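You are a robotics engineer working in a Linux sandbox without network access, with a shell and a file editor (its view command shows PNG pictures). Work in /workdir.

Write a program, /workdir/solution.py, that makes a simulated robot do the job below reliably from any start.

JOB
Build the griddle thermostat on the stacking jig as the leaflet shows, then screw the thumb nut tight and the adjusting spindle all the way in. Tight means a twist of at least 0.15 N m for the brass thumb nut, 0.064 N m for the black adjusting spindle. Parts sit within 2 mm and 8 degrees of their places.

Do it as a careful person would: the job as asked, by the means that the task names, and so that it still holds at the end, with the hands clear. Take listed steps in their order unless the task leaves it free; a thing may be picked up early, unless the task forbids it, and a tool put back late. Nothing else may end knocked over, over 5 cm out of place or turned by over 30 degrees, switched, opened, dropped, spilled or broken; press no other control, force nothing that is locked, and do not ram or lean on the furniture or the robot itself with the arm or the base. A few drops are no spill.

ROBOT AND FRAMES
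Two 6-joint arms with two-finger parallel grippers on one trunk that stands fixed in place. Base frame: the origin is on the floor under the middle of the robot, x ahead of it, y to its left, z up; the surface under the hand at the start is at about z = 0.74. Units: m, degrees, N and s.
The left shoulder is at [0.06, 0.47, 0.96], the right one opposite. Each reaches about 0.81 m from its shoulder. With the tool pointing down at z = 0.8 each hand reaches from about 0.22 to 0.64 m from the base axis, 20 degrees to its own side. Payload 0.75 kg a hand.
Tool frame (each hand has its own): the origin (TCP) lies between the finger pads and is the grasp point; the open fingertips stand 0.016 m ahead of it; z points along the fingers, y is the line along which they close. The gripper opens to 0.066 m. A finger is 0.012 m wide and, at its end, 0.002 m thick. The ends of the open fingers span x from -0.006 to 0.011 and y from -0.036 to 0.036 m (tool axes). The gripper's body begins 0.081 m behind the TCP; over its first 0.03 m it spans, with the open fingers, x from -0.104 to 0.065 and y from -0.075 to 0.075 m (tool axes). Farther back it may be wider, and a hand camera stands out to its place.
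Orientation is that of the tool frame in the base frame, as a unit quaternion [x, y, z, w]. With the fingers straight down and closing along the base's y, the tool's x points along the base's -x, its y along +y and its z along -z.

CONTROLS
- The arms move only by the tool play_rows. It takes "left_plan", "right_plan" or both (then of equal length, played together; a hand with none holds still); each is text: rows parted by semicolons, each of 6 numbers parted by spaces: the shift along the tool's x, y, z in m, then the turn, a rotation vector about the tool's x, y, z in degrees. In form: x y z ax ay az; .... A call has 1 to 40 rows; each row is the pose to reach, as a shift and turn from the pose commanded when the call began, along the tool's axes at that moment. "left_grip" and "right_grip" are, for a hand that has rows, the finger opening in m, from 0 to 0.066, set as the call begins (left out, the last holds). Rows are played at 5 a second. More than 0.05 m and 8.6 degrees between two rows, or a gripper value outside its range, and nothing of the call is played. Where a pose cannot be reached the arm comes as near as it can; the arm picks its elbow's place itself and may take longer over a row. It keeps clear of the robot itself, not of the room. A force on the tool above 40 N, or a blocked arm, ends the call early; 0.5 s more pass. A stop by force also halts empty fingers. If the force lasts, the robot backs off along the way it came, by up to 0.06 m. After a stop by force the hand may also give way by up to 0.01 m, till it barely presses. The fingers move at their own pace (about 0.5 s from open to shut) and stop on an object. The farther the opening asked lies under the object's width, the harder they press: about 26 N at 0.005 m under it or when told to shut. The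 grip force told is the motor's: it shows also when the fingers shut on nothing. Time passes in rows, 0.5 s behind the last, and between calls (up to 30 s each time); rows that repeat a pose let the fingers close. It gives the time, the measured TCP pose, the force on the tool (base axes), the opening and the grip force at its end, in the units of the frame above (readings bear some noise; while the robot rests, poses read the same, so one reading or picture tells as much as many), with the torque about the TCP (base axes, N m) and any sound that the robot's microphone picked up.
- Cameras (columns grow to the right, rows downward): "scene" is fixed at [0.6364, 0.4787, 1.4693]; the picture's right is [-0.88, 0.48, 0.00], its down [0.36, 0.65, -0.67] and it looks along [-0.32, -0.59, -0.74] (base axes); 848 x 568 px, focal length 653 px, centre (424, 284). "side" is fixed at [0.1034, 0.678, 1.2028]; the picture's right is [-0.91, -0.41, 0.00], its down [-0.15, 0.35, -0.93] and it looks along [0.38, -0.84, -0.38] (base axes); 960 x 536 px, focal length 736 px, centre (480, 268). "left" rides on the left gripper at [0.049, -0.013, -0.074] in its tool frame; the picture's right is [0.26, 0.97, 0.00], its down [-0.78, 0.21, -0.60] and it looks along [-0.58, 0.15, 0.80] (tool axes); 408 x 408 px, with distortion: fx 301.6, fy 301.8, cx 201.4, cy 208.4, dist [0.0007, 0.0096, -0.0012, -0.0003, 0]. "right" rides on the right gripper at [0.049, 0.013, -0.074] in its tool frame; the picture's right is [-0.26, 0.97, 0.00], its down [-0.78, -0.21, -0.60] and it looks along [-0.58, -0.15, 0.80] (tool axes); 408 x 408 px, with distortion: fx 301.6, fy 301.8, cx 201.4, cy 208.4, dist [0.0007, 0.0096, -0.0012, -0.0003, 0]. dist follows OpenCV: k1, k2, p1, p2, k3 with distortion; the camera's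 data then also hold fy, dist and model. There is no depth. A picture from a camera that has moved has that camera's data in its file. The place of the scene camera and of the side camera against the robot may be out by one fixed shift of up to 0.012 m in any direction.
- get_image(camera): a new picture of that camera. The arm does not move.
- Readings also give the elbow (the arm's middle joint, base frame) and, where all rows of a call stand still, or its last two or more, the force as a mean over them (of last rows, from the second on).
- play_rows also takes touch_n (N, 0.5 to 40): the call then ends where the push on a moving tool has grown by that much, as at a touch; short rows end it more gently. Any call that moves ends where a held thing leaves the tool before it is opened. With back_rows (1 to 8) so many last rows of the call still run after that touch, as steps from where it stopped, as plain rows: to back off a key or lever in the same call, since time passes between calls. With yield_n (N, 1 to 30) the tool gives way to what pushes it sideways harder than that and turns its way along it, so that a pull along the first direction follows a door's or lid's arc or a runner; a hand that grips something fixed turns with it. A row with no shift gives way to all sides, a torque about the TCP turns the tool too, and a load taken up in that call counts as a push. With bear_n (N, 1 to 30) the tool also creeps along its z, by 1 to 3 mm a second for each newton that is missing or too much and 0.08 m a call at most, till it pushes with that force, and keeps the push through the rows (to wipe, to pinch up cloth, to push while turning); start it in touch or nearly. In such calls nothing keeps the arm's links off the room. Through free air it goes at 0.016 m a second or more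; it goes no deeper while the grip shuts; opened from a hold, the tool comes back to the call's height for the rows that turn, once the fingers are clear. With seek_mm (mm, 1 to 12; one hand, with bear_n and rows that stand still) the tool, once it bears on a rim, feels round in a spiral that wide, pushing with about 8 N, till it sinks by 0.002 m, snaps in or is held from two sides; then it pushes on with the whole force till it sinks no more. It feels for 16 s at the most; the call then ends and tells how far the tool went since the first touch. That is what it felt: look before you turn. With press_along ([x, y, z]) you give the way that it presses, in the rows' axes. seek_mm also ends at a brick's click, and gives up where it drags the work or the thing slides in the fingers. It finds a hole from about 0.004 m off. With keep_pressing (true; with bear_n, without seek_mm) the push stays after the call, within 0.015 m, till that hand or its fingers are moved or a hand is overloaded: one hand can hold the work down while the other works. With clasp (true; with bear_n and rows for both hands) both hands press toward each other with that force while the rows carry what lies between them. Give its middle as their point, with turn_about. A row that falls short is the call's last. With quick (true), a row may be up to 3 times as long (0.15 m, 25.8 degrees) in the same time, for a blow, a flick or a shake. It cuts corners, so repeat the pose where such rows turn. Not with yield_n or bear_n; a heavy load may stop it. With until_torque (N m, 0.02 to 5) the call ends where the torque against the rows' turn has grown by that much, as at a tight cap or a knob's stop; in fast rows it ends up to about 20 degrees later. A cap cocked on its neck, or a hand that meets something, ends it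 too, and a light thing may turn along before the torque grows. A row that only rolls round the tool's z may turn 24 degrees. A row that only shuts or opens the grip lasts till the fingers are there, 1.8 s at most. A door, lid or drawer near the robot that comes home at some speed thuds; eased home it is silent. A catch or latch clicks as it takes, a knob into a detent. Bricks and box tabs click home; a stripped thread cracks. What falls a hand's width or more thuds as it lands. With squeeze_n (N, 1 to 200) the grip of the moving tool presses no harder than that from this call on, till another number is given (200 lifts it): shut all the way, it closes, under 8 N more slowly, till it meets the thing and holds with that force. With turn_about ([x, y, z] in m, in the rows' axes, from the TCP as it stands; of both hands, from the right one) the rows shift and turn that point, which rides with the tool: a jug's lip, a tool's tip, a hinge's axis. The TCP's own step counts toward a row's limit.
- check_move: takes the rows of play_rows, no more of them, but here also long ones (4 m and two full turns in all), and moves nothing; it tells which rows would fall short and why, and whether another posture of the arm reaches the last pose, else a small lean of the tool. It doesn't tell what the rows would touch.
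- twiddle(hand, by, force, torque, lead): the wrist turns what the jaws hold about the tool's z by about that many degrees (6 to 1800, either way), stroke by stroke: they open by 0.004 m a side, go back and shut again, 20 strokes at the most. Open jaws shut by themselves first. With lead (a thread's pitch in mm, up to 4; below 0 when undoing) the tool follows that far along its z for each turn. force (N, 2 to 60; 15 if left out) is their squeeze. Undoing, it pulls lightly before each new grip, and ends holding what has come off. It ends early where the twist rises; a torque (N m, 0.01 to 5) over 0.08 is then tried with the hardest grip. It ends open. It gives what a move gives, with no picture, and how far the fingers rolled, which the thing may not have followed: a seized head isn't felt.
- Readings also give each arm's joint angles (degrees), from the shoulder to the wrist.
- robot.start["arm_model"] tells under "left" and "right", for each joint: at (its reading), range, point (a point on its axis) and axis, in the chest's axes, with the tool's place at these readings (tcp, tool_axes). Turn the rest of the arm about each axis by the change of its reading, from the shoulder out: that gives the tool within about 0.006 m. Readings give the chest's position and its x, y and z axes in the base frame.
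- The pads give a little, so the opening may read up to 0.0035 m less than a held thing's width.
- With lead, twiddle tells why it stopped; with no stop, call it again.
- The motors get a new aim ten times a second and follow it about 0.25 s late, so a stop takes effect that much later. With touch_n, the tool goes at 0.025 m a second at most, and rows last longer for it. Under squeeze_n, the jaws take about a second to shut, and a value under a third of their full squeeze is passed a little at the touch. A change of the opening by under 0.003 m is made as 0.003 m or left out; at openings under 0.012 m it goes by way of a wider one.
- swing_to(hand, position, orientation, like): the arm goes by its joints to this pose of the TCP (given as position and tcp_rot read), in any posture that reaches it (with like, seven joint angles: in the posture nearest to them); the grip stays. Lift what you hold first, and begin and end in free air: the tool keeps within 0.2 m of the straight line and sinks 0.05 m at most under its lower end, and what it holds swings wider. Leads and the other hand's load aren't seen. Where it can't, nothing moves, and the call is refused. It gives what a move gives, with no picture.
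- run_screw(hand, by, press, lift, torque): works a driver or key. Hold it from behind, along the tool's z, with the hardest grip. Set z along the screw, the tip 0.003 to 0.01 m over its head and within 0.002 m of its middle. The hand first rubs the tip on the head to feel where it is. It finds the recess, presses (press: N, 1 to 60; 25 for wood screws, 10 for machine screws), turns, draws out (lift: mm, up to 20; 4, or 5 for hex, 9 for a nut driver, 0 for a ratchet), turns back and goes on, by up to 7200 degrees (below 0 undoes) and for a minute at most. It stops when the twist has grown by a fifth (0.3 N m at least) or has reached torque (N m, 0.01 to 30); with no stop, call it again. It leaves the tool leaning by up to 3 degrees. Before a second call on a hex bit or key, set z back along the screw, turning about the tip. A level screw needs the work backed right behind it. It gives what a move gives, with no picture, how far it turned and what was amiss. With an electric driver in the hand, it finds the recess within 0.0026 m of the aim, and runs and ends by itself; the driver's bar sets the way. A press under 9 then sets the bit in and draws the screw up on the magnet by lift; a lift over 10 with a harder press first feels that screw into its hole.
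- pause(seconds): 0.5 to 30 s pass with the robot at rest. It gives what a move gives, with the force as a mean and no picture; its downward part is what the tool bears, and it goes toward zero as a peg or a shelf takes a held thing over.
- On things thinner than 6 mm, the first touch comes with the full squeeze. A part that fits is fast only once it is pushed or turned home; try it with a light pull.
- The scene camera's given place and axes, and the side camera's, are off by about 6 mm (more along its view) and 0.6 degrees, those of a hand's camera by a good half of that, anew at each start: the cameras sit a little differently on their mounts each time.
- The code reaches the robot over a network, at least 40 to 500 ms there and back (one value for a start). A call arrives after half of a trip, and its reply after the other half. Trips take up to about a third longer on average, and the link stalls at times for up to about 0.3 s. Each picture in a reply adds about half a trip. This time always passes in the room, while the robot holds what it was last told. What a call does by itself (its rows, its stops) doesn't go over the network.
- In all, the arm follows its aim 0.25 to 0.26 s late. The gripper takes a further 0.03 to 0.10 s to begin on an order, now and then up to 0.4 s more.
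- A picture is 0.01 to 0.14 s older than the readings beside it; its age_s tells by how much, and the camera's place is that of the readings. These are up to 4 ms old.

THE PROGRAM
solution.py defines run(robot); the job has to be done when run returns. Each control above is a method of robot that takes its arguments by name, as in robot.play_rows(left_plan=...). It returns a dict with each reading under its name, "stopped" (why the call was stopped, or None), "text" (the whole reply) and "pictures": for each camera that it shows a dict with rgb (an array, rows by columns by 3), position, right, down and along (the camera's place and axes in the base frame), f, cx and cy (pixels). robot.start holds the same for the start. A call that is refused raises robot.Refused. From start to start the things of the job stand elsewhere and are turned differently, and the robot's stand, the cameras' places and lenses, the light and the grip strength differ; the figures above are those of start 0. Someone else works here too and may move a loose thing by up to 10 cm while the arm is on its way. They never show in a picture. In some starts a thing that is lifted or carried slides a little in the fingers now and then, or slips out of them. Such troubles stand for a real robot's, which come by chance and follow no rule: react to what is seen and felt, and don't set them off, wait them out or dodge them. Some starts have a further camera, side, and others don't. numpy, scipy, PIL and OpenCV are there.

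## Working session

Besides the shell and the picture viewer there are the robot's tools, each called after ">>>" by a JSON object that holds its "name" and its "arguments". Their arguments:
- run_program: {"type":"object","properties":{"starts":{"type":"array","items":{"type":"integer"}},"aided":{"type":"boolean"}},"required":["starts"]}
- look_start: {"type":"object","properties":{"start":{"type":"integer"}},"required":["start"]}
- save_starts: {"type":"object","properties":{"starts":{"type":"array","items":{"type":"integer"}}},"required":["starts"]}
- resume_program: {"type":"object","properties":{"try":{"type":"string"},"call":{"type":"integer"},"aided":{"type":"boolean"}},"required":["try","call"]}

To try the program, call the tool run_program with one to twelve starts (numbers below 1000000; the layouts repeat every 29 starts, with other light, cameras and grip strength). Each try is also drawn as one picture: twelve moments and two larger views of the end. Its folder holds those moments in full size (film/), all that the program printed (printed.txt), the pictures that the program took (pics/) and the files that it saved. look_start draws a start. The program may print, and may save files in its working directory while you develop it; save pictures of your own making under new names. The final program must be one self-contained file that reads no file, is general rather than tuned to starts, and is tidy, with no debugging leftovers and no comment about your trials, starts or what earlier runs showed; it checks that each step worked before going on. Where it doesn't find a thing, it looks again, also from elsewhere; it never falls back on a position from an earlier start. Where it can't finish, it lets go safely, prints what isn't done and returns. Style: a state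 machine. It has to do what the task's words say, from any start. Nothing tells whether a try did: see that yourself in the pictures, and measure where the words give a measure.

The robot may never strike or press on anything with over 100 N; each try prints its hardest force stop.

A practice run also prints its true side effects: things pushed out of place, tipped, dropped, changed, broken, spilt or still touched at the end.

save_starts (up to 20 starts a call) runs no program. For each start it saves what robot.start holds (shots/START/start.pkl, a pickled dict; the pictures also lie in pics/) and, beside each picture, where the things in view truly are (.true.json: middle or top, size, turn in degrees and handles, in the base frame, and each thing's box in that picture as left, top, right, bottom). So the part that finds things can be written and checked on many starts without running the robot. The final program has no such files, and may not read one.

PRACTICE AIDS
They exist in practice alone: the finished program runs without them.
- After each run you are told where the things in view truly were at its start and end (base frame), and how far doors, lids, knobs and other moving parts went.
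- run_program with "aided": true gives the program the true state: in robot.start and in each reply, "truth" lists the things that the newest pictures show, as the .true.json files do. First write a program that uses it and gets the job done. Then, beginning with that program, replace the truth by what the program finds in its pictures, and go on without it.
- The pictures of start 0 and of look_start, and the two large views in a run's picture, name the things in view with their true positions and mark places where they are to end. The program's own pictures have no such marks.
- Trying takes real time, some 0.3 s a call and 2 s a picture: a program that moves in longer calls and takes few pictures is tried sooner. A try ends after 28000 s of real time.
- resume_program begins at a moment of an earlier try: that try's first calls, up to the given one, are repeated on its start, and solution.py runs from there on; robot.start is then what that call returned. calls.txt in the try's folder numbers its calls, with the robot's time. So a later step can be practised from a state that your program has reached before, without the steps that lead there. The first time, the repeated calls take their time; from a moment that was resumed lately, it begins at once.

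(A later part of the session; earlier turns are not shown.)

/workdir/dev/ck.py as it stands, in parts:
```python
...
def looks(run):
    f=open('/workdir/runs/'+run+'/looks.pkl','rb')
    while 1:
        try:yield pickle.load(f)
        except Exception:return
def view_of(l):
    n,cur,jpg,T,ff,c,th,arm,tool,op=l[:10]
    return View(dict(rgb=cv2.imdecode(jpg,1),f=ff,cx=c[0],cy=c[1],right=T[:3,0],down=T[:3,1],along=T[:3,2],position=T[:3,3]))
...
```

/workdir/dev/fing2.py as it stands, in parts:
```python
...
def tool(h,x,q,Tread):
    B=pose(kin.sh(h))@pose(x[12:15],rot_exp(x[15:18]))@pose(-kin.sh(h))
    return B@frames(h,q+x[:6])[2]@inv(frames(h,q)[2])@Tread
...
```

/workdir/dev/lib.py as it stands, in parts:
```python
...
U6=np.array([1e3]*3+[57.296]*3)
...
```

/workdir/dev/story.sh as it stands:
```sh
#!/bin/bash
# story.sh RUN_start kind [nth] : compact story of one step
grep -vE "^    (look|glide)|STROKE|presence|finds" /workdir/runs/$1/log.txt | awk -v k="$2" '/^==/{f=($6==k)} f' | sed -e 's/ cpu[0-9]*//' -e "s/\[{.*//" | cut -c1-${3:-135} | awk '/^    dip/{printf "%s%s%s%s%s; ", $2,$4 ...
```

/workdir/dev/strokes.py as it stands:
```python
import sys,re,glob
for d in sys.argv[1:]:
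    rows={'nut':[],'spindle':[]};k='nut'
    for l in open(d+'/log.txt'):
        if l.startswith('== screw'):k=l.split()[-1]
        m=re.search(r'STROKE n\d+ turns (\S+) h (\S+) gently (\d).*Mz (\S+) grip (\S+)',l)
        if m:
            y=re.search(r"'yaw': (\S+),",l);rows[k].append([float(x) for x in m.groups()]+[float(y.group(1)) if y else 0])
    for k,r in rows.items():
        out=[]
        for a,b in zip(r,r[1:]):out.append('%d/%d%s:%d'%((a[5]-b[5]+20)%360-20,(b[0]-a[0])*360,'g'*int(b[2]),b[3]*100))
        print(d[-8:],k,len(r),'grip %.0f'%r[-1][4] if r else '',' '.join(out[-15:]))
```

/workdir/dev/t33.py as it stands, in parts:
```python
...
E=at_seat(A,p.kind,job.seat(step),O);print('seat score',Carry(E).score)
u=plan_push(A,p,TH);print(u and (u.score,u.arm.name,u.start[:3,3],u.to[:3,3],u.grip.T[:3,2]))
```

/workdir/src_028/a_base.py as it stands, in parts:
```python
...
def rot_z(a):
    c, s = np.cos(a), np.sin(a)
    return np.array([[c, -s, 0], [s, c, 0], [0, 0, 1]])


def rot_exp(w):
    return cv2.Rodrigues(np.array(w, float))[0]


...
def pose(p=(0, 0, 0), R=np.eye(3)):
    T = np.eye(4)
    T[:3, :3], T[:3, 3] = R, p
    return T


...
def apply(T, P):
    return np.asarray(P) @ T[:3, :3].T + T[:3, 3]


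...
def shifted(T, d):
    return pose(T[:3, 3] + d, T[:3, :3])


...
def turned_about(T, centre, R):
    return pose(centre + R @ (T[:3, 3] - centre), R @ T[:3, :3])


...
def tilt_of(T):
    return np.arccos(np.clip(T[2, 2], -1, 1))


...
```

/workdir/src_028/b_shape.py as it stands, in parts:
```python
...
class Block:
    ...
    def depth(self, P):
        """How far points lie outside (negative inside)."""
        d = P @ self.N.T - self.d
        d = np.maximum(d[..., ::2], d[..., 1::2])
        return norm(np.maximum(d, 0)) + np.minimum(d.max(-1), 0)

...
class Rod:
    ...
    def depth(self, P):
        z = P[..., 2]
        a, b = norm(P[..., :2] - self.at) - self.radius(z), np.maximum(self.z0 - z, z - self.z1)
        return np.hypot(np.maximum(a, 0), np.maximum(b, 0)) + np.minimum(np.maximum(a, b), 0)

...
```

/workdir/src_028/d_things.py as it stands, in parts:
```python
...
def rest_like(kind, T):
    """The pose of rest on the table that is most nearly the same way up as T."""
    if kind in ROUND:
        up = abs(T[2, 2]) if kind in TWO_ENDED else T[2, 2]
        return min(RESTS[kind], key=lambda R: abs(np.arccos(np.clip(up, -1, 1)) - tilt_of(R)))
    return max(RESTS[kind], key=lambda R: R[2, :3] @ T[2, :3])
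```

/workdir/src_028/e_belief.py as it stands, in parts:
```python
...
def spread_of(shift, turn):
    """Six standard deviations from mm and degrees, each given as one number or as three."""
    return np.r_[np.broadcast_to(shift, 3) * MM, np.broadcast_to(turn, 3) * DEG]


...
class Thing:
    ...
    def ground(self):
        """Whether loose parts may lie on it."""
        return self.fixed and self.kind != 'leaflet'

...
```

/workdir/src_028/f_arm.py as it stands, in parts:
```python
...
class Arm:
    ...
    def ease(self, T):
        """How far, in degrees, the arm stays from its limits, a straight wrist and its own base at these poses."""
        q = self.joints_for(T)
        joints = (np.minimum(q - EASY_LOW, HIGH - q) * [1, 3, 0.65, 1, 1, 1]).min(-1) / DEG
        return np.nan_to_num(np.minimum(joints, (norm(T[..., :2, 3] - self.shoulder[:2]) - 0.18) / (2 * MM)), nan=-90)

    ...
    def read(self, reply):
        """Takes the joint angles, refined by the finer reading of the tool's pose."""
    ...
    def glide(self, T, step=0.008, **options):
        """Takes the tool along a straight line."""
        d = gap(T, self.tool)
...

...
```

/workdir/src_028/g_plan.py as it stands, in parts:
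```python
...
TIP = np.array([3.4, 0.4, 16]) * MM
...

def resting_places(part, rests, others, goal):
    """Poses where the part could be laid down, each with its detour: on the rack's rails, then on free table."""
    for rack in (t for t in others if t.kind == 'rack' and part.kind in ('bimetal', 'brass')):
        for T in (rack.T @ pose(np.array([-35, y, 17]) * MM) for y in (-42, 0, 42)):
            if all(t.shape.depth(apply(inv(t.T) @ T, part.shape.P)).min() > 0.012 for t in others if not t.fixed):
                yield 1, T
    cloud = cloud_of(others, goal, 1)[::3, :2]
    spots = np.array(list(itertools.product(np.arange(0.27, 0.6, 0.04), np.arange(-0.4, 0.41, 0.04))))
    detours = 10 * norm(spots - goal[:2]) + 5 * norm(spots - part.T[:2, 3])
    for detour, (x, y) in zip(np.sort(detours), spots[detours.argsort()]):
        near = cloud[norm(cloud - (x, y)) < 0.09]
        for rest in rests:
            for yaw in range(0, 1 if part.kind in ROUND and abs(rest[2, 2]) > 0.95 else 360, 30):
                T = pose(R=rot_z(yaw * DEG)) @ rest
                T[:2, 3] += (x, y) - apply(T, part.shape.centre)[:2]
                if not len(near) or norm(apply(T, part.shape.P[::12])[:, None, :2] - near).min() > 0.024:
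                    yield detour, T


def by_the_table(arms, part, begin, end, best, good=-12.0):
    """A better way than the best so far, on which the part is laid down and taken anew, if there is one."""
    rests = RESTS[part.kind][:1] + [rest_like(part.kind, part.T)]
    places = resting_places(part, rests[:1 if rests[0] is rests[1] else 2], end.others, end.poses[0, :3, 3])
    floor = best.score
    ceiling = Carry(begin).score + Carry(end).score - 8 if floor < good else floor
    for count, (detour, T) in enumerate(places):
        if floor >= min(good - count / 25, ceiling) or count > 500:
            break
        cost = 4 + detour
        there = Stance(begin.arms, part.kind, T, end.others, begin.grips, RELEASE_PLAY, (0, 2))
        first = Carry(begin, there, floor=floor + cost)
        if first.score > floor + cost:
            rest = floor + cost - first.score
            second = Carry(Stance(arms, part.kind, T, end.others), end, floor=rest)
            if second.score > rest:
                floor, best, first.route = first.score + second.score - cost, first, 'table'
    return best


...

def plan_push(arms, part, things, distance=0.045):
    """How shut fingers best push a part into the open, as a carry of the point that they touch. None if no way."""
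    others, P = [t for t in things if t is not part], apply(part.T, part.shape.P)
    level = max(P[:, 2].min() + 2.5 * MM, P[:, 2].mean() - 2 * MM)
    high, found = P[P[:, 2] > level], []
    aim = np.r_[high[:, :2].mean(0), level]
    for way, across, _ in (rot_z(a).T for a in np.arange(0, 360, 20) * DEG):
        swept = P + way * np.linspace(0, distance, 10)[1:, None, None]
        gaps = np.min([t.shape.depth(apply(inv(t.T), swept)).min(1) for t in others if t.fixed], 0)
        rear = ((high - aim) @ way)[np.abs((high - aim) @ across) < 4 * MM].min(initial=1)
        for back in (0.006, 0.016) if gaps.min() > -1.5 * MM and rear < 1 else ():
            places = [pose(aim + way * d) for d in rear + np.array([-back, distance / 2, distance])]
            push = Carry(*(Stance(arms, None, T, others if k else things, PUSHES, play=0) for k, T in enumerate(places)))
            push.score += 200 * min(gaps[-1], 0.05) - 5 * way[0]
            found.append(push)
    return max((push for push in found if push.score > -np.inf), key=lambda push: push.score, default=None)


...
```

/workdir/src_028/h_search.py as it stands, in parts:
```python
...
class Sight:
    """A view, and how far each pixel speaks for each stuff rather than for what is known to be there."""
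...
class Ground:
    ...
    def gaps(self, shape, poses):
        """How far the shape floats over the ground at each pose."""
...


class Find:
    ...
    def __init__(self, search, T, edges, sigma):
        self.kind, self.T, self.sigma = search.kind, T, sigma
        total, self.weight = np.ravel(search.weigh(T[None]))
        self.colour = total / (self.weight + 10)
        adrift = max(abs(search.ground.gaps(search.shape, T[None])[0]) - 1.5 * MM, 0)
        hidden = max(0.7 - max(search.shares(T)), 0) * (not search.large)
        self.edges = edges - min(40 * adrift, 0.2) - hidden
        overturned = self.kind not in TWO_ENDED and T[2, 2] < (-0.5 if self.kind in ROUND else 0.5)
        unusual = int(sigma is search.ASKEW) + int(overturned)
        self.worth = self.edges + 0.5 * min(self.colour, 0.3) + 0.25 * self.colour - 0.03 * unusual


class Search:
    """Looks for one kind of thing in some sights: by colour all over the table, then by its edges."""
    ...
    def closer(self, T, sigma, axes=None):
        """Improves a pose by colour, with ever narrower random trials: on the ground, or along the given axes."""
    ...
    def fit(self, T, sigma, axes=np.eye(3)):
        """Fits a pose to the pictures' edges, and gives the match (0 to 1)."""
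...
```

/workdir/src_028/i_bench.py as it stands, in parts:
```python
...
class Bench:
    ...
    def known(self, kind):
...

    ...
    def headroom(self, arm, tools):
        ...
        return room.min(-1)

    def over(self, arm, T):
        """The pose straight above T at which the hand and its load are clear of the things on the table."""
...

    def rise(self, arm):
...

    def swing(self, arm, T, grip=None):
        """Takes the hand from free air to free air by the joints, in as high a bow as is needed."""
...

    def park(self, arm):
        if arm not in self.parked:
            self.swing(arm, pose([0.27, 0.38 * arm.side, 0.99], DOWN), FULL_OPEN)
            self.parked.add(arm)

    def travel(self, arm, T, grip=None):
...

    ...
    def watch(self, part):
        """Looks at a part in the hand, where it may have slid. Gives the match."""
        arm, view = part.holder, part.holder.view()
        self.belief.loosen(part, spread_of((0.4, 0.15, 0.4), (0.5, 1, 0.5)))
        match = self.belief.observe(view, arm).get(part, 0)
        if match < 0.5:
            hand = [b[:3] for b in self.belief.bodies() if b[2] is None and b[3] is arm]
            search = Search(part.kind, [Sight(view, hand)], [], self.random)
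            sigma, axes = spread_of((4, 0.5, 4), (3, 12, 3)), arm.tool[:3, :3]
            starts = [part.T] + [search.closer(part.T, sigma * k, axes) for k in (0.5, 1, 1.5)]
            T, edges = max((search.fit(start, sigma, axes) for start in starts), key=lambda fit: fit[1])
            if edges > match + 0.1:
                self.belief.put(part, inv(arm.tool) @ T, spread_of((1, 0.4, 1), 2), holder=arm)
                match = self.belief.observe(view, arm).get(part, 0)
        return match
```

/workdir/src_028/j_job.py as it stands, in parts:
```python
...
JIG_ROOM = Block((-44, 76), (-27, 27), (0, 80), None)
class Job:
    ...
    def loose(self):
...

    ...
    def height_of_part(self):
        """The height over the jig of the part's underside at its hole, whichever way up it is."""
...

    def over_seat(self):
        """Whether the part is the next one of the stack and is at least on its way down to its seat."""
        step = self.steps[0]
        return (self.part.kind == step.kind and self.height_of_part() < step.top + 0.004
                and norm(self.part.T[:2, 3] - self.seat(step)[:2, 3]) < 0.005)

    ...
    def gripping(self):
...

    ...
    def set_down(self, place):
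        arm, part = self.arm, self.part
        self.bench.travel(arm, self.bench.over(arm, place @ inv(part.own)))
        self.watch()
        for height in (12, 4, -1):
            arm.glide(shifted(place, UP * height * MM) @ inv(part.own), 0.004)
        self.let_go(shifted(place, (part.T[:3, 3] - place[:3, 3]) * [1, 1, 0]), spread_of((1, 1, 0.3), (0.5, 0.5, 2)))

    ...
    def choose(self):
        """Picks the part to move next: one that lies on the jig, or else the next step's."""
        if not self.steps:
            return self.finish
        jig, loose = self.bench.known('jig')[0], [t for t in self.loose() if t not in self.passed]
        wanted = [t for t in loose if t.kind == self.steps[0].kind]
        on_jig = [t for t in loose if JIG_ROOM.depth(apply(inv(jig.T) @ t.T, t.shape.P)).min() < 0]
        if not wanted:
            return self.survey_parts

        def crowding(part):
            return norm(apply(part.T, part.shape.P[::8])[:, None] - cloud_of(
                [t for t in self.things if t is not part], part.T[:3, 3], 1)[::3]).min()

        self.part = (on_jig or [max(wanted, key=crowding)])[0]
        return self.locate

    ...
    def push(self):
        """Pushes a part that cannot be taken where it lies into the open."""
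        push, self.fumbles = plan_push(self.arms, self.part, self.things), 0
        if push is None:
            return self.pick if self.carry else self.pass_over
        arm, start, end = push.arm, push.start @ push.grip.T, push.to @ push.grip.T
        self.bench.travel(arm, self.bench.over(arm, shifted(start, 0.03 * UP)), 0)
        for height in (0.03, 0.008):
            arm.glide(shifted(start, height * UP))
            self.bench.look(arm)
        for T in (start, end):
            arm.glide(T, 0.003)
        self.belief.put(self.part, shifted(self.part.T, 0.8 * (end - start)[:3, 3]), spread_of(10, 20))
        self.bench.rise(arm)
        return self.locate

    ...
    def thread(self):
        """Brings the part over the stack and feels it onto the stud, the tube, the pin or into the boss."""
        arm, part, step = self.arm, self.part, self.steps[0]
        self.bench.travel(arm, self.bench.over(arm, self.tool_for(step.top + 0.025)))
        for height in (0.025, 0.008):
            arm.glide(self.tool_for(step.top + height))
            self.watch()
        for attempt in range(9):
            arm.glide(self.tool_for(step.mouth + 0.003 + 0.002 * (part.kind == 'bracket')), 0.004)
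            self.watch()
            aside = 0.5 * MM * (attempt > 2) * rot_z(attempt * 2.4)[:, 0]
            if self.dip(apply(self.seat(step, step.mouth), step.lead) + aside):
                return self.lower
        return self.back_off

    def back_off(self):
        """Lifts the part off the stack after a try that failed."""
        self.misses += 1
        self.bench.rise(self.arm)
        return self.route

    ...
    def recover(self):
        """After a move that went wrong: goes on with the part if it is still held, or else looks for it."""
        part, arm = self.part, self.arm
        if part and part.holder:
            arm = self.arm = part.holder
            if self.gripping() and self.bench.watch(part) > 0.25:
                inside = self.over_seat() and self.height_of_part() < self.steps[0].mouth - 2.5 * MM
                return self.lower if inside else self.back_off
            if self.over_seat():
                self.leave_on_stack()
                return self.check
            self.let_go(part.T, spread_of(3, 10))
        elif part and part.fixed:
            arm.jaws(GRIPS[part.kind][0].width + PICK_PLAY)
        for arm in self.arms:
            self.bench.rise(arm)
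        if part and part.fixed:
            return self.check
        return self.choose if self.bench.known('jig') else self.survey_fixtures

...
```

```bash
cd /workdir && python3 - <<'E'
import re
def sub(f,a,b):
    s=open(f).read();assert s.count(a)==1,(f,a,s.count(a));open(f,'w').write(s.replace(a,b))
f='src/i_bench.py'
sub(f,'''        """Looks at a part in the hand, where it may have slid. Gives the match."""''','''        """Looks at a part in the hand, where it may have slid or twisted. Gives the match."""''')
sub(f,'''            starts = [part.T] + [search.closer(part.T, sigma * k, axes) for k in (0.5, 1, 1.5)]
''','''            starts = [search.closer(part.T, sigma * k, axes) for k in (0.5, 1, 1.5)]
            starts += [turned_about(part.T, apply(arm.tool, TIP), rot_exp(part.T[:3, 2] * twist * DEG))
                       for twist in ((0,) if part.kind in ROUND else range(-12, 13, 3))]
''')
sub(f,'''    def park(self, arm):''','''    def hold_aside(self, arm):
        """Takes the hand up and a little way off, where the arm is most at ease."""
        self.rise(arm)
        tools = np.array([shifted(arm.tool, 0.09 * rot_z(a * DEG)[:, 0]) for a in range(0, 360, 30)])
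        self.swing(arm, tools[np.where(self.headroom(arm, tools) > -0.01, arm.ease(tools), -90).argmax()])

    def park(self, arm):''')
f='src/j_job.py'
sub(f,'''        """Lifts the part off the stack after a try that failed."""
        self.misses += 1
        self.bench.rise(self.arm)
''','''        """Lifts the part off the stack after a try that failed, and looks at it against other ground."""
        self.misses += 1
        self.bench.hold_aside(self.arm)
        self.misses += self.bench.watch(self.part) < 0.25
''')
sub(f,'''        self.bench.travel(arm, self.bench.over(arm, place @ inv(part.own)))
        self.watch()
''','''        self.bench.travel(arm, self.bench.over(arm, place @ inv(part.own)))
        self.bench.watch(part)
''')
sub(f,'''            if self.gripping() and self.bench.watch(part) > 0.25:
                inside = self.over_seat() and self.height_of_part() < self.steps[0].mouth - 2.5 * MM
                return self.lower if inside else self.back_off
''','''            seen = self.gripping() and self.bench.watch(part) > 0.25
            inside = self.over_seat() and self.height_of_part() < self.steps[0].mouth - 2.5 * MM
            if seen or self.gripping() and self.on_jig(part) and not inside:
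                return self.lower if inside else self.back_off
''')
sub(f,'''    def over_seat(self):''','''    def on_jig(self, part):
        return JIG_ROOM.depth(apply(inv(self.bench.known('jig')[0].T) @ part.T, part.shape.P)).min() < 0

    def over_seat(self):''')
sub(f,'''        jig, loose = self.bench.known('jig')[0], [t for t in self.loose() if t not in self.passed]
        wanted = [t for t in loose if t.kind == self.steps[0].kind]
        on_jig = [t for t in loose if JIG_ROOM.depth(apply(inv(jig.T) @ t.T, t.shape.P)).min() < 0]
''','''        loose = [t for t in self.loose() if t not in self.passed]
        wanted = [t for t in loose if t.kind == self.steps[0].kind]
''')
sub(f,"self.part = (on_jig or [max(wanted, key=crowding)])[0]","self.part = next(filter(self.on_jig, loose), None) or max(wanted, key=crowding)")
sub(f,"aside = 0.5 * MM * (attempt > 2) * rot_z(attempt * 2.4)[:, 0]","aside = (0.5 + 0.4 * self.misses) * MM * (attempt > 2) * rot_z(attempt * 2.4)[:, 0]")
sub(f,"push, self.fumbles = plan_push(self.arms, self.part, self.things), 0","push, self.fumbles = plan_push(self.arms, self.part, self.things, self.bench.random), 0")
sub(f,'''        for T in (start, end):
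            arm.glide(T, 0.003)
''','''        for T in (start, end):
            arm.glide(T, 0.003, touch_n=20)
''')
f='src/g_plan.py'
sub(f,"def plan_push(arms, part, things, distance=0.045):","def plan_push(arms, part, things, random, distance=0.045):")
sub(f,"for d in rear + np.array([-back, distance / 2, distance])]","for d in rear + np.r_[-back, np.linspace(0, distance, 7)]]")
sub(f,"push.score += 200 * min(gaps[-1], 0.05) - 5 * way[0]","push.score += 200 * min(gaps[-1], 0.05) - 5 * way[0] + random.normal(0, 2)")
sub(f,'''    rests = RESTS[part.kind][:1] + [rest_like(part.kind, part.T)]
    places = resting_places(part, rests[:1 if rests[0] is rests[1] else 2], end.others, end.poses[0, :3, 3])
''','''    places = resting_places(part, end.others, end.poses[0, :3, 3])
''')
sub(f,'''def resting_places(part, rests, others, goal):
    """Poses where the part could be laid down, each with its detour: on the rack's rails, then on free table."""
''','''def resting_places(part, others, goal):
    """Poses where the part could be laid down, each with its cost: on the rack's rails, then on free table.

    One that lies askew may also be set down as it is, to settle by itself.
    """
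    usual, like = RESTS[part.kind][0], rest_like(part.kind, part.T)
    rests = [(usual, 0)] + [(like, 0)] * (like is not usual)
    if abs(tilt_of(part.T) - tilt_of(like)) > 20 * DEG and part.kind not in TWO_ENDED:
        rests.append((shifted(part.T, UP * (TABLE_Z - apply(part.T, part.shape.P)[:, 2].min())), 6))
''')
sub(f,"        for rest in rests:\n","        for rest, risk in rests:\n")
sub(f,"                    yield detour, T\n","                    yield detour + risk, T\n")
f='src/h_search.py'
sub(f,'''        self.edges = edges - min(40 * adrift, 0.2) - hidden
''','''        printed = any(t.shape.depth(apply(inv(t.T) @ T, search.shape.P)).min() < -5 * MM
                      for t in search.things if t.kind == 'leaflet' and not search.large)
        self.edges = edges - min(40 * adrift, 0.2) - hidden - printed
''')
E
cd dev && sed -i 's/u=plan_push(A,p,TH)/u=plan_push(A,p,TH,np.random.default_rng(0))/' t33.py && sed -i 's/plan_push(A,p,TH)/plan_push(A,p,TH,np.random.default_rng(0))/' t31.py && grep -n plan_push t31.py | cut -c1-150; export OPENBLAS_NUM_THREADS=1; time python3 t33.py ../runs/028_start100/ck124_choose.pkl spindle | tail -3
cat > t34.py <<'E'
from ck import *
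want={93,94,96,97,98}
for l in looks('028_start94'):
    if l[0] not in want:continue
    v=view_of(l);tool,op=l[8],l[9];T=[P for k,P in l[6] if k=='bracket'][0]
    hand=[(s,tool@pose([0,side*op/2,0]),None) for side,sh in FINGERS.items() for s in sh]
    S=Search('bracket',[Sight(v,hand)],[],np.random.default_rng(0));sigma,axes=spread_of((4,.5,4),(3,12,3)),tool[:3,:3]
    t0=time.time();r=[S.fit(turned_about(T,apply(tool,TIP),rot_exp(T[:3,2]*a*DEG)),sigma,axes) for a in range(-12,13,3)]
    print(l[0],'%.2fs'%(time.time()-t0),' | '.join('%.2f %s'%(e,np.round(gap(P,T)*U6)[3:].astype(int)) for P,e in r))
E
python3 t34.py
```

```text
23:        t0=time.time();u=plan_push(A,p,TH,np.random.default_rng(0))
('table', np.float64(-10.552432732790365))
seat score 0.16666666666666746
(np.float64(-9.57662069565594), 'left', array([0.51, 0.01, 0.75]), array([0.57, 0.01, 0.75]), array([ 0.25, -0.43, -0.87]))
93 0.08s 0.21 [  0  -1 -13] | 0.19 [ 0  0 -9] | 0.28 [ 0  0 -4] | 0.43 [ 0  0 -2] | 0.59 [0 0 0] | 0.47 [0 1 1] | 0.26 [0 0 4] | 0.19 [0 1 9] | 0.20 [ 0  1 12]
94 0.08s 0.23 [  1  -1 -13] | 0.20 [  0  -1 -10] | 0.20 [ 0 -1 -7] | 0.18 [ 1  0 -3] | 0.25 [1 0 1] | 0.33 [ 0 -1  3] | 0.61 [ 0 -2  6] | 0.42 [ 0 -1  7] | 0.22 [ 1 -1 10]
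96 0.08s 0.23 [  0  -1 -13] | 0.23 [  0  -1 -10] | 0.20 [ 0 -2 -7] | 0.20 [ 0  0 -2] | 0.27 [0 0 1] | 0.43 [ 0 -3  4] | 0.70 [ 0 -2  5] | 0.54 [ 0 -1  6] | 0.24 [ 0  0 11]
97 0.08s 0.22 [  0   0 -13] | 0.18 [ 1  1 -9] | 0.19 [ 0  2 -5] | 0.34 [ 1  0 -1] | 0.37 [1 1 0] | 0.31 [ 1 -1  2] | 0.70 [ 0 -4  6] | 0.52 [1 0 6] | 0.24 [ 1  1 11]
98 0.08s 0.22 [  0  -2 -12] | 0.21 [ 0  1 -8] | 0.19 [ 0  1 -6] | 0.22 [ 0  3 -3] | 0.22 [0 1 1] | 0.19 [0 0 3] | 0.19 [0 2 6] | 0.17 [0 1 9] | 0.16 [ 0  2 12]
real	0m30.217s
user	0m29.918s
sys	0m0.200s
```

```bash
cd /workdir && sed -i 's/else range(-12, 13, 3))\]/else range(-12, 13, 2))]/' src/i_bench.py && grep -n "range(-12" src/i_bench.py && cd dev && OPENBLAS_NUM_THREADS=1 python3 -c "import live; print('ok')" && cd .. && python3 dev/wrap.py all
```

```text
288:                       for twist in ((0,) if part.kind in ROUND else range(-12, 13, 2))]
ok
```

>>> {"name": "run_program", "arguments": {"starts": [123,129,111,112,114,115,118,104,97,95]}}

```text
start 123: the program ran to its end; ended at 2081 s after 863 calls; force stops 0; side effects: none; picture: runs/029_start123/film.png
truly, at the start (base frame, m): stud bracket middle [0.231, -0.336, 0.762], turned -93.0 degrees; grey bimetal strip middle [0.43, 0.127, 0.762], turned -90.0 degrees; brown ceramic tube middle [0.286, -0.412, 0.753], turned -126.0 degrees; white ceramic ring middle [0.546, -0.017, 0.744], turned 100.0 degrees; brass contact spring middle [0.472, 0.134, 0.762], turned -90.0 degrees; white ceramic ring middle [0.55, -0.145, 0.744], turned -165.0 degrees; copper contact spring middle [0.308, -0.067, 0.746], turned 6.0 degrees; white ceramic ring middle [0.449, -0.445, 0.744], turned 102.0 degrees; steel top bridge middle [0.492, -0.285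, 0.758], turned -78.0 degrees; brass thumb nut middle [0.353, -0.317, 0.746], turned -15.0 degrees; black adjusting spindle middle [0.459, -0.084, 0.756], turned -130.0 degrees; leaflet middle [0.697, -0.063, 0.873], turned -89.0 degrees
truly, at the end (base frame, m): stud bracket middle [0.492, -0.075, 0.776], turned -91.0 degrees; grey bimetal strip middle [0.492, -0.078, 0.761], turned -90.0 degrees; brown ceramic tube middle [0.491, -0.059, 0.771], turned -180.0 degrees; white ceramic ring middle [0.491, -0.059, 0.78], turned 161.0 degrees; brass contact spring middle [0.491, -0.066, 0.771], turned -89.0 degrees; white ceramic ring middle [0.491, -0.059, 0.771], turned -35.0 degrees; copper contact spring middle [0.491, -0.071, 0.778], turned -89.0 degrees; white ceramic ring middle [0.491, -0.059, 0.762], turned 38.0 degrees; steel top bridge middle [0.491, -0.086, 0.789], turned -91.0 degrees; brass thumb nut middle [0.492, -0.059, 0.792], turned 119.0 degrees; black adjusting spindle middle [0.49, -0.102, 0.795], turned -170.0 degrees
left [] n 863 cpu 98 MB 262 repeats {'0pick': 2, '0route': 2, '1pick': 2, '9check': 2, '9accept': 2, '9stroke': 24, '10check': 2, '10accept': 2, '10stroke': 23}

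start 129: the program ran to its end; ended at 1793 s after 776 calls; force stops 0; side effects: none; picture: runs/029_start129/film.png
truly, at the start (base frame, m): stud bracket middle [0.367, 0.264, 0.762], turned -103.0 degrees; grey bimetal strip middle [0.433, 0.178, 0.762], turned -93.0 degrees; brown ceramic tube middle [0.572, -0.225, 0.753], turned -36.0 degrees; white ceramic ring middle [0.567, -0.101, 0.744], turned -133.0 degrees; brass contact spring middle [0.474, 0.183, 0.762], turned -91.0 degrees; white ceramic ring middle [0.458, -0.125, 0.744], turned -55.0 degrees; copper contact spring middle [0.337, 0.159, 0.746], turned -160.0 degrees; white ceramic ring middle [0.504, -0.346, 0.744], turned 92.0 degrees; steel top bridge middle [0.489, -0.226, 0.754], turned -86.0 degrees; brass thumb nut middle [0.336, -0.092, 0.746], turned 46.0 degrees; black adjusting spindle middle [0.525, 0.015, 0.756], turned 129.0 degrees
truly, at the end (base frame, m): stud bracket middle [0.492, -0.025, 0.776], turned -91.0 degrees; grey bimetal strip middle [0.492, -0.029, 0.761], turned -89.0 degrees; brown ceramic tube middle [0.492, -0.009, 0.771], turned -90.0 degrees; white ceramic ring middle [0.491, -0.009, 0.762], turned -125.0 degrees; brass contact spring middle [0.492, -0.017, 0.771], turned -90.0 degrees; white ceramic ring middle [0.491, -0.009, 0.78], turned -84.0 degrees; copper contact spring middle [0.492, -0.022, 0.778], turned -90.0 degrees; white ceramic ring middle [0.491, -0.01, 0.771], turned 12.0 degrees; steel top bridge middle [0.491, -0.037, 0.789], turned -91.0 degrees; brass thumb nut middle [0.492, -0.009, 0.792], turned 172.0 degrees; black adjusting spindle middle [0.49, -0.053, 0.795], turned -24.0 degrees
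left [] n 776 cpu 82 MB 268 repeats {'0pick': 2, '0route': 2, '9check': 2, '9accept': 2, '9stroke': 28, '10check': 2, '10accept': 2, '10stroke': 24}

start 111: the program ran to its end; ended at 1890 s after 783 calls; force stops 0; side effects: none; picture: runs/029_start111/film.png
truly, at the start (base frame, m): stud bracket middle [0.367, 0.08, 0.762], turned 9.0 degrees; grey bimetal strip middle [0.481, 0.176, 0.762], turned -93.0 degrees; brown ceramic tube middle [0.596, -0.117, 0.753], turned 72.0 degrees; white ceramic ring middle [0.602, -0.334, 0.744], turned 176.0 degrees; brass contact spring middle [0.522, 0.184, 0.762], turned -90.0 degrees; white ceramic ring middle [0.497, -0.351, 0.744], turned 46.0 degrees; copper contact spring middle [0.513, 0.095, 0.746], turned 167.0 degrees; white ceramic ring middle [0.429, 0.009, 0.744], turned 173.0 degrees; steel top bridge middle [0.536, -0.23, 0.759], turned -103.0 degrees; brass thumb nut middle [0.44, -0.21, 0.746], turned -45.0 degrees; black adjusting spindle middle [0.392, -0.142, 0.749], turned -10.0 degrees
truly, at the end (base frame, m): stud bracket middle [0.542, -0.025, 0.776], turned -91.0 degrees; grey bimetal strip middle [0.542, -0.029, 0.761], turned -90.0 degrees; brown ceramic tube middle [0.542, -0.009, 0.771], turned 48.0 degrees; white ceramic ring middle [0.542, -0.009, 0.78], turned 143.0 degrees; brass contact spring middle [0.541, -0.017, 0.771], turned -90.0 degrees; white ceramic ring middle [0.542, -0.01, 0.771], turned 10.0 degrees; copper contact spring middle [0.542, -0.021, 0.778], turned -92.0 degrees; white ceramic ring middle [0.542, -0.009, 0.762], turned -126.0 degrees; steel top bridge middle [0.541, -0.036, 0.789], turned -91.0 degrees; brass thumb nut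 middle [0.542, -0.009, 0.792], turned 119.0 degrees; black adjusting spindle middle [0.541, -0.052, 0.795], turned 179.0 degrees
left [] n 783 cpu 86 MB 266 repeats {'1pick': 2, '1route': 2, '9check': 2, '9accept': 2, '9stroke': 32, '10check': 2, '10accept': 2, '10stroke': 25}

start 112: the program ran to its end; ended at 1768 s after 761 calls; force stops 0; side effects: none; picture: runs/029_start112/film.png
truly, at the start (base frame, m): stud bracket middle [0.333, -0.23, 0.762], turned -20.0 degrees; grey bimetal strip middle [0.43, 0.177, 0.762], turned -90.0 degrees; brown ceramic tube middle [0.55, -0.138, 0.753], turned -158.0 degrees; white ceramic ring middle [0.544, -0.352, 0.744], turned -4.0 degrees; brass contact spring middle [0.472, 0.184, 0.762], turned -90.0 degrees; white ceramic ring middle [0.356, -0.012, 0.744], turned 27.0 degrees; copper contact spring middle [0.449, 0.095, 0.746], turned -178.0 degrees; white ceramic ring middle [0.622, -0.152, 0.744], turned -141.0 degrees; steel top bridge middle [0.496, -0.238, 0.754], turned -87.0 degrees; brass thumb nut middle [0.402, -0.086, 0.746], turned 96.0 degrees; black adjusting spindle middle [0.42, -0.36, 0.749], turned -67.0 degrees
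truly, at the end (base frame, m): stud bracket middle [0.492, -0.025, 0.776], turned -91.0 degrees; grey bimetal strip middle [0.491, -0.029, 0.761], turned -91.0 degrees; brown ceramic tube middle [0.492, -0.009, 0.771], turned -151.0 degrees; white ceramic ring middle [0.491, -0.009, 0.78], turned -83.0 degrees; brass contact spring middle [0.492, -0.016, 0.771], turned -89.0 degrees; white ceramic ring middle [0.491, -0.009, 0.762], turned -46.0 degrees; copper contact spring middle [0.492, -0.021, 0.778], turned -91.0 degrees; white ceramic ring middle [0.491, -0.009, 0.771], turned -114.0 degrees; steel top bridge middle [0.491, -0.037, 0.789], turned -91.0 degrees; brass thumb nut middle [0.492, -0.009, 0.792], turned -92.0 degrees; black adjusting spindle middle [0.49, -0.053, 0.795], turned 180.0 degrees
left [] n 761 cpu 81 MB 278 repeats {'8pick': 2, '8route': 2, '8thread': 2, '9check': 2, '9accept': 2, '9stroke': 26, '10check': 2, '10accept': 2, '10stroke': 25}

start 114: the program ran to its end; ended at 1716 s after 771 calls; force stops 0; side effects: none; picture: runs/029_start114/film.png
truly, at the start (base frame, m): stud bracket middle [0.326, 0.147, 0.762], turned -16.0 degrees; grey bimetal strip middle [0.43, 0.177, 0.762], turned -90.0 degrees; brown ceramic tube middle [0.584, -0.038, 0.753], turned 149.0 degrees; white ceramic ring middle [0.316, 0.018, 0.744], turned -36.0 degrees; brass contact spring middle [0.472, 0.184, 0.762], turned -90.0 degrees; white ceramic ring middle [0.391, 0.034, 0.744], turned -2.0 degrees; copper contact spring middle [0.439, -0.074, 0.746], turned -57.0 degrees; white ceramic ring middle [0.525, -0.124, 0.744], turned -56.0 degrees; steel top bridge middle [0.458, -0.243, 0.763], turned -82.0 degrees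; brass thumb nut middle [0.32, -0.046, 0.746], turned -123.0 degrees; black adjusting spindle middle [0.58, -0.315, 0.749], turned -24.0 degrees; leaflet middle [0.763, -0.032, 0.873], turned -88.0 degrees
truly, at the end (base frame, m): stud bracket middle [0.492, -0.025, 0.776], turned -91.0 degrees; grey bimetal strip middle [0.492, -0.029, 0.761], turned -91.0 degrees; brown ceramic tube middle [0.492, -0.009, 0.771], turned 164.0 degrees; white ceramic ring middle [0.492, -0.009, 0.771], turned 96.0 degrees; brass contact spring middle [0.492, -0.017, 0.771], turned -91.0 degrees; white ceramic ring middle [0.491, -0.009, 0.762], turned 61.0 degrees; copper contact spring middle [0.492, -0.021, 0.778], turned -91.0 degrees; white ceramic ring middle [0.492, -0.009, 0.78], turned -16.0 degrees; steel top bridge middle [0.491, -0.036, 0.789], turned -91.0 degrees; brass thumb nut middle [0.492, -0.009, 0.792], turned -62.0 degrees; black adjusting spindle middle [0.49, -0.052, 0.795], turned -180.0 degrees
left [] n 771 cpu 74 MB 272 repeats {'9check': 2, '9accept': 2, '9stroke': 29, '10check': 2, '10accept': 2, '10stroke': 20}

start 115: the program ran to its end; ended at 1933 s after 785 calls; force stops 0; side effects: none; picture: runs/029_start115/film.png
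truly, at the start (base frame, m): stud bracket middle [0.361, -0.009, 0.762], turned 52.0 degrees; grey bimetal strip middle [0.433, 0.184, 0.762], turned -89.0 degrees; brown ceramic tube middle [0.368, 0.099, 0.753], turned 33.0 degrees; white ceramic ring middle [0.354, -0.285, 0.744], turned -152.0 degrees; brass contact spring middle [0.495, 0.184, 0.762], turned -86.0 degrees; white ceramic ring middle [0.524, -0.111, 0.744], turned 122.0 degrees; copper contact spring middle [0.466, 0.089, 0.746], turned 163.0 degrees; white ceramic ring middle [0.287, -0.3, 0.744], turned -13.0 degrees; steel top bridge middle [0.495, -0.238, 0.754], turned -103.0 degrees; brass thumb nut middle [0.257, -0.141, 0.746], turned -49.0 degrees; black adjusting spindle middle [0.473, -0.349, 0.749], turned 134.0 degrees; leaflet middle [0.692, -0.076, 0.873], turned -87.0 degrees
truly, at the end (base frame, m): stud bracket middle [0.492, -0.025, 0.776], turned -91.0 degrees; grey bimetal strip middle [0.492, -0.03, 0.761], turned -91.0 degrees; brown ceramic tube middle [0.492, -0.01, 0.771], turned 161.0 degrees; white ceramic ring middle [0.492, -0.01, 0.762], turned -63.0 degrees; brass contact spring middle [0.492, -0.018, 0.771], turned -90.0 degrees; white ceramic ring middle [0.492, -0.01, 0.78], turned 97.0 degrees; copper contact spring middle [0.492, -0.022, 0.778], turned -91.0 degrees; white ceramic ring middle [0.492, -0.01, 0.771], turned -132.0 degrees; steel top bridge middle [0.491, -0.037, 0.789], turned -91.0 degrees; brass thumb nut middle [0.492, -0.009, 0.792], turned 117.0 degrees; black adjusting spindle middle [0.491, -0.053, 0.795], turned 69.0 degrees
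left [] n 785 cpu 85 MB 259 repeats {'9check': 2, '9accept': 2, '9stroke': 26, '10check': 2, '10accept': 2, '10stroke': 20}

start 118: the program ran to its end; ended at 1899 s after 830 calls; force stops 0; side effects: none; picture: runs/029_start118/film.png
truly, at the start (base frame, m): stud bracket middle [0.294, -0.009, 0.762], turned -78.0 degrees; grey bimetal strip middle [0.48, 0.177, 0.762], turned -90.0 degrees; brown ceramic tube middle [0.337, -0.104, 0.753], turned -9.0 degrees; white ceramic ring middle [0.432, -0.105, 0.744], turned 156.0 degrees; brass contact spring middle [0.522, 0.184, 0.762], turned -90.0 degrees; white ceramic ring middle [0.574, -0.345, 0.744], turned -7.0 degrees; copper contact spring middle [0.407, 0.078, 0.746], turned 101.0 degrees; white ceramic ring middle [0.631, -0.171, 0.744], turned -107.0 degrees; steel top bridge middle [0.526, -0.233, 0.763], turned -86.0 degrees; brass thumb nut middle [0.475, -0.059, 0.746], turned -174.0 degrees; black adjusting spindle middle [0.394, -0.2, 0.749], turned -9.0 degrees; leaflet middle [0.736, 0.082, 0.873], turned -97.0 degrees
truly, at the end (base frame, m): stud bracket middle [0.542, -0.025, 0.776], turned -91.0 degrees; grey bimetal strip middle [0.541, -0.029, 0.761], turned -91.0 degrees; brown ceramic tube middle [0.542, -0.009, 0.771], turned -91.0 degrees; white ceramic ring middle [0.542, -0.009, 0.762], turned 161.0 degrees; brass contact spring middle [0.542, -0.017, 0.771], turned -90.0 degrees; white ceramic ring middle [0.542, -0.009, 0.771], turned -72.0 degrees; copper contact spring middle [0.542, -0.021, 0.778], turned -92.0 degrees; steel top bridge middle [0.541, -0.037, 0.789], turned -91.0 degrees; brass thumb nut middle [0.542, -0.009, 0.792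], turned 86.0 degrees; black adjusting spindle middle [0.541, -0.053, 0.795], turned 99.0 degrees
left [] n 830 cpu 78 MB 265 repeats {'1pick': 3, '1recover': 2, '6pick': 2, '6route': 2, '9check': 2, '9accept': 2, '9stroke': 30, '10check': 2, '10accept': 2, '10stroke': 26}

start 104: the program ran to its end; ended at 1894 s after 775 calls; force stops 0; side effects: none; picture: runs/029_start104/film.png
truly, at the start (base frame, m): stud bracket middle [0.37, -0.289, 0.762], turned -117.0 degrees; grey bimetal strip middle [0.43, 0.177, 0.762], turned -90.0 degrees; brown ceramic tube middle [0.427, -0.019, 0.753], turned 40.0 degrees; white ceramic ring middle [0.354, 0.025, 0.744], turned 24.0 degrees; brass contact spring middle [0.472, 0.184, 0.762], turned -90.0 degrees; white ceramic ring middle [0.597, -0.053, 0.744], turned 176.0 degrees; copper contact spring middle [0.534, 0.047, 0.746], turned 122.0 degrees; white ceramic ring middle [0.417, -0.118, 0.744], turned 0.0 degrees; steel top bridge middle [0.486, -0.231, 0.76], turned -76.0 degrees; brass thumb nut middle [0.306, -0.06, 0.746], turned -160.0 degrees; black adjusting spindle middle [0.371, -0.376, 0.749], turned 106.0 degrees; leaflet middle [0.755, -0.009, 0.873], turned -90.0 degrees
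truly, at the end (base frame, m): stud bracket middle [0.492, -0.025, 0.776], turned -91.0 degrees; grey bimetal strip middle [0.492, -0.029, 0.761], turned -91.0 degrees; brown ceramic tube middle [0.492, -0.009, 0.771], turned 4.0 degrees; white ceramic ring middle [0.491, -0.009, 0.762], turned 103.0 degrees; brass contact spring middle [0.492, -0.017, 0.771], turned -90.0 degrees; white ceramic ring middle [0.492, -0.01, 0.771], turned 147.0 degrees; copper contact spring middle [0.491, -0.021, 0.778], turned -90.0 degrees; white ceramic ring middle [0.491, -0.009, 0.78], turned -105.0 degrees; steel top bridge middle [0.491, -0.036, 0.789], turned -91.0 degrees; brass thumb nut middle [0.492, -0.009, 0.792], turned 65.0 degrees; black adjusting spindle middle [0.49, -0.052, 0.795], turned -7.0 degrees
left [] n 775 cpu 87 MB 268 repeats {'5pick': 2, '6pick': 2, '6route': 2, '9check': 2, '9accept': 2, '9stroke': 28, '10check': 2, '10accept': 2, '10stroke': 22}

start 97: the program ran to its end; ended at 1855 s after 777 calls; force stops 0; side effects: none; picture: runs/029_start97/film.png
truly, at the start (base frame, m): stud bracket middle [0.591, 0.043, 0.762], turned -127.0 degrees; grey bimetal strip middle [0.43, 0.127, 0.762], turned -90.0 degrees; brown ceramic tube middle [0.336, -0.057, 0.753], turned -95.0 degrees; white ceramic ring middle [0.392, -0.013, 0.744], turned 58.0 degrees; brass contact spring middle [0.472, 0.134, 0.762], turned -90.0 degrees; white ceramic ring middle [0.263, -0.148, 0.744], turned -51.0 degrees; copper contact spring middle [0.514, 0.129, 0.761], turned -90.0 degrees; white ceramic ring middle [0.28, -0.286, 0.744], turned -9.0 degrees; steel top bridge middle [0.505, -0.267, 0.752], turned -72.0 degrees; brass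 thumb nut middle [0.54, -0.162, 0.746], turned -7.0 degrees; black adjusting spindle middle [0.432, -0.39, 0.749], turned 125.0 degrees
truly, at the end (base frame, m): stud bracket middle [0.492, -0.075, 0.776], turned -91.0 degrees; grey bimetal strip middle [0.492, -0.079, 0.761], turned -92.0 degrees; brown ceramic tube middle [0.492, -0.059, 0.771], turned -164.0 degrees; white ceramic ring middle [0.492, -0.059, 0.78], turned 16.0 degrees; brass contact spring middle [0.492, -0.067, 0.771], turned -92.0 degrees; white ceramic ring middle [0.493, -0.059, 0.771], turned -165.0 degrees; copper contact spring middle [0.492, -0.071, 0.778], turned -93.0 degrees; white ceramic ring middle [0.492, -0.059, 0.762], turned -47.0 degrees; steel top bridge middle [0.491, -0.087, 0.789], turned -91.0 degrees; brass thumb nut middle [0.492, -0.059, 0.792], turned 41.0 degrees; black adjusting spindle middle [0.49, -0.103, 0.795], turned 38.0 degrees
left [] n 777 cpu 85 MB 271 repeats {'9check': 2, '9accept': 2, '9stroke': 24, '10check': 2, '10accept': 2, '10stroke': 22}

start 95: the program ran to its end; ended at 1977 s after 799 calls; force stops 0; side effects: none; picture: runs/029_start95/film.png
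truly, at the start (base frame, m): stud bracket middle [0.347, -0.066, 0.762], turned -30.0 degrees; grey bimetal strip middle [0.43, 0.177, 0.762], turned -90.0 degrees; brown ceramic tube middle [0.436, 0.023, 0.746], turned -129.0 degrees; white ceramic ring middle [0.613, -0.359, 0.744], turned -144.0 degrees; brass contact spring middle [0.472, 0.184, 0.762], turned -90.0 degrees; white ceramic ring middle [0.548, -0.111, 0.744], turned 23.0 degrees; copper contact spring middle [0.334, 0.099, 0.746], turned -83.0 degrees; white ceramic ring middle [0.547, 0.068, 0.744], turned -105.0 degrees; steel top bridge middle [0.476, -0.227, 0.763], turned -100.0 degrees; brass thumb nut middle [0.279, -0.327, 0.746], turned 148.0 degrees; black adjusting spindle middle [0.488, 0.096, 0.752], turned -75.0 degrees; leaflet middle [0.695, 0.007, 0.873], turned -93.0 degrees
truly, at the end (base frame, m): stud bracket middle [0.492, -0.025, 0.776], turned -91.0 degrees; grey bimetal strip middle [0.492, -0.029, 0.761], turned -91.0 degrees; brown ceramic tube middle [0.492, -0.009, 0.771], turned 124.0 degrees; white ceramic ring middle [0.492, -0.009, 0.762], turned -163.0 degrees; brass contact spring middle [0.492, -0.017, 0.771], turned -91.0 degrees; white ceramic ring middle [0.492, -0.009, 0.78], turned 38.0 degrees; copper contact spring middle [0.492, -0.021, 0.778], turned -91.0 degrees; white ceramic ring middle [0.492, -0.009, 0.771], turned -106.0 degrees; steel top bridge middle [0.491, -0.037, 0.789], turned -92.0 degrees; brass thumb nut middle [0.492, -0.009, 0.792], turned -56.0 degrees; black adjusting spindle middle [0.491, -0.053, 0.795], turned 12.0 degrees
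left [] n 799 cpu 83 MB 268 repeats {'9check': 2, '9accept': 2, '9stroke': 25, '10pick': 2, '10route': 2, '10check': 2, '10accept': 2, '10stroke': 22}
```

```bash
cd /workdir && cp -r src src_029; dev/story.sh 029_start118 ring; dev/story.sh 029_start118 bimetal; ls runs/029_start118/film
```

```text
   find 1 in 2 : ring [434.1 -107.8 743.2] y7 t4 0.2s
   carry goal left score -1.5 tip [0.0 0.0 3.2] z [-0.5   0.   -0.87] w22 to [543.9 -11.4 757.7] y110
== pick n260 t509 ring ring
   carry goal left score -0.7 tip [-1.3 0.1 4.0] z [-0.5  -0.01 -0.87] w22 to [543.9 -11.4 757.7] y110
== thread n275 t539 ring ring
True6[-0.1 1.0 -4.6]; 
== lower n291 t561 ring ring
CHECK ring [0.3 0.4 0.8 1.6 2.4 -0.7] accept []
   find 1 in 2 : ring [575.6 -347.5 744.0] y3 t0 0.2s
   carry goal right score -2.2 tip [0.0 0.0 3.2] z [-0.42  0.   -0.91] w22 to [544.2 -12.0 766.8] y-110
== pick n359 t676 ring ring
   carry goal right score -1.7 tip [0.8 -0.0 2.8] z [-0.42  0.03 -0.91] w22 to [544.2 -11.9 769.8] y-110
== thread n370 t695 ring ring
True3[0.6 -0.3 -2.5]; 
== lower n383 t714 ring ring
CHECK ring [0.5 0.4 0.8 -2.2 2.0 0.2] accept []
   find 1 in 2 : ring [632.7 -174.2 744.0] y4 t0 0.2s
   carry goal right score -1.5 tip [0.0 0.0 3.2] z [-0.5   0.   -0.87] w22 to [544.2 -11.4 775.9] y-110
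== pick n470 t875 ring ring
   carry goal right score -0.8 tip [0.6 0.1 3.5] z [-0.51  0.05 -0.86] w22 to [544.2 -11.4 775.9] y-110
== thread n483 t900 ring ring
False5[0.9 1.8 -0.5]; True2[-1.1 0.0 -3.4]; 
== lower n504 t938 ring ring
CHECK ring [0.3 0.3 0.8 -1.5 1.1 -0.0] accept []
   find 1 in 2 : bimetal [482.0 174.8 762.1] y-90 t0 0.8s
   carry goal left score -9.9 tip [2.2 1.0 0.9] z [ 0.45  0.21 -0.87] w20 to [543.9 -11.4 760.6] y-90
== pick n136 t300 bimetal bimetal
pick: the bimetal is not in the hand as it should be
== recover n146 t325 bimetal bimetal
   find 1 in 2 : bimetal [474.6 155.1 761.4] y-101 t17 0.6s
   carry goal left score -4.6 tip [2.2 1.0 -0.6] z [ 0.45  0.21 -0.87] w20 to [543.9 -11.4 760.6] y-90
== pick n154 t337 bimetal bimetal
pick: the bimetal is not in the hand as it should be
== recover n163 t353 bimetal bimetal
   find 1 in 2 : bimetal [476.3 152.7 761.5] y-110 t15 0.7s
   carry goal left score -4.9 tip [2.7 0.6 -0.2] z [ 0.56  0.13 -0.82] w20 to [543.9 -11.4 760.6] y-90
== pick n171 t366 bimetal bimetal
   carry goal left score -2.6 tip [3.0 0.7 0.4] z [ 0.55  0.16 -0.82] w20 to [543.9 -11.4 760.6] y-90
== thread n182 t384 bimetal bimetal
True3[-0.6 -0.5 -1.9]; 
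== lower n195 t401 bimetal bimetal
CHECK bimetal [0.1 -0.4 0.1 -0.4 -1.1 0.3] accept []
00_0s.png
01_46s.png
02_107s.png
03_165s.png
04_289s.png
05_447s.png
06_692s.png
07_903s.png
08_1114s.png
09_1302s.png
10_1606s.png
11_1899s.png
```

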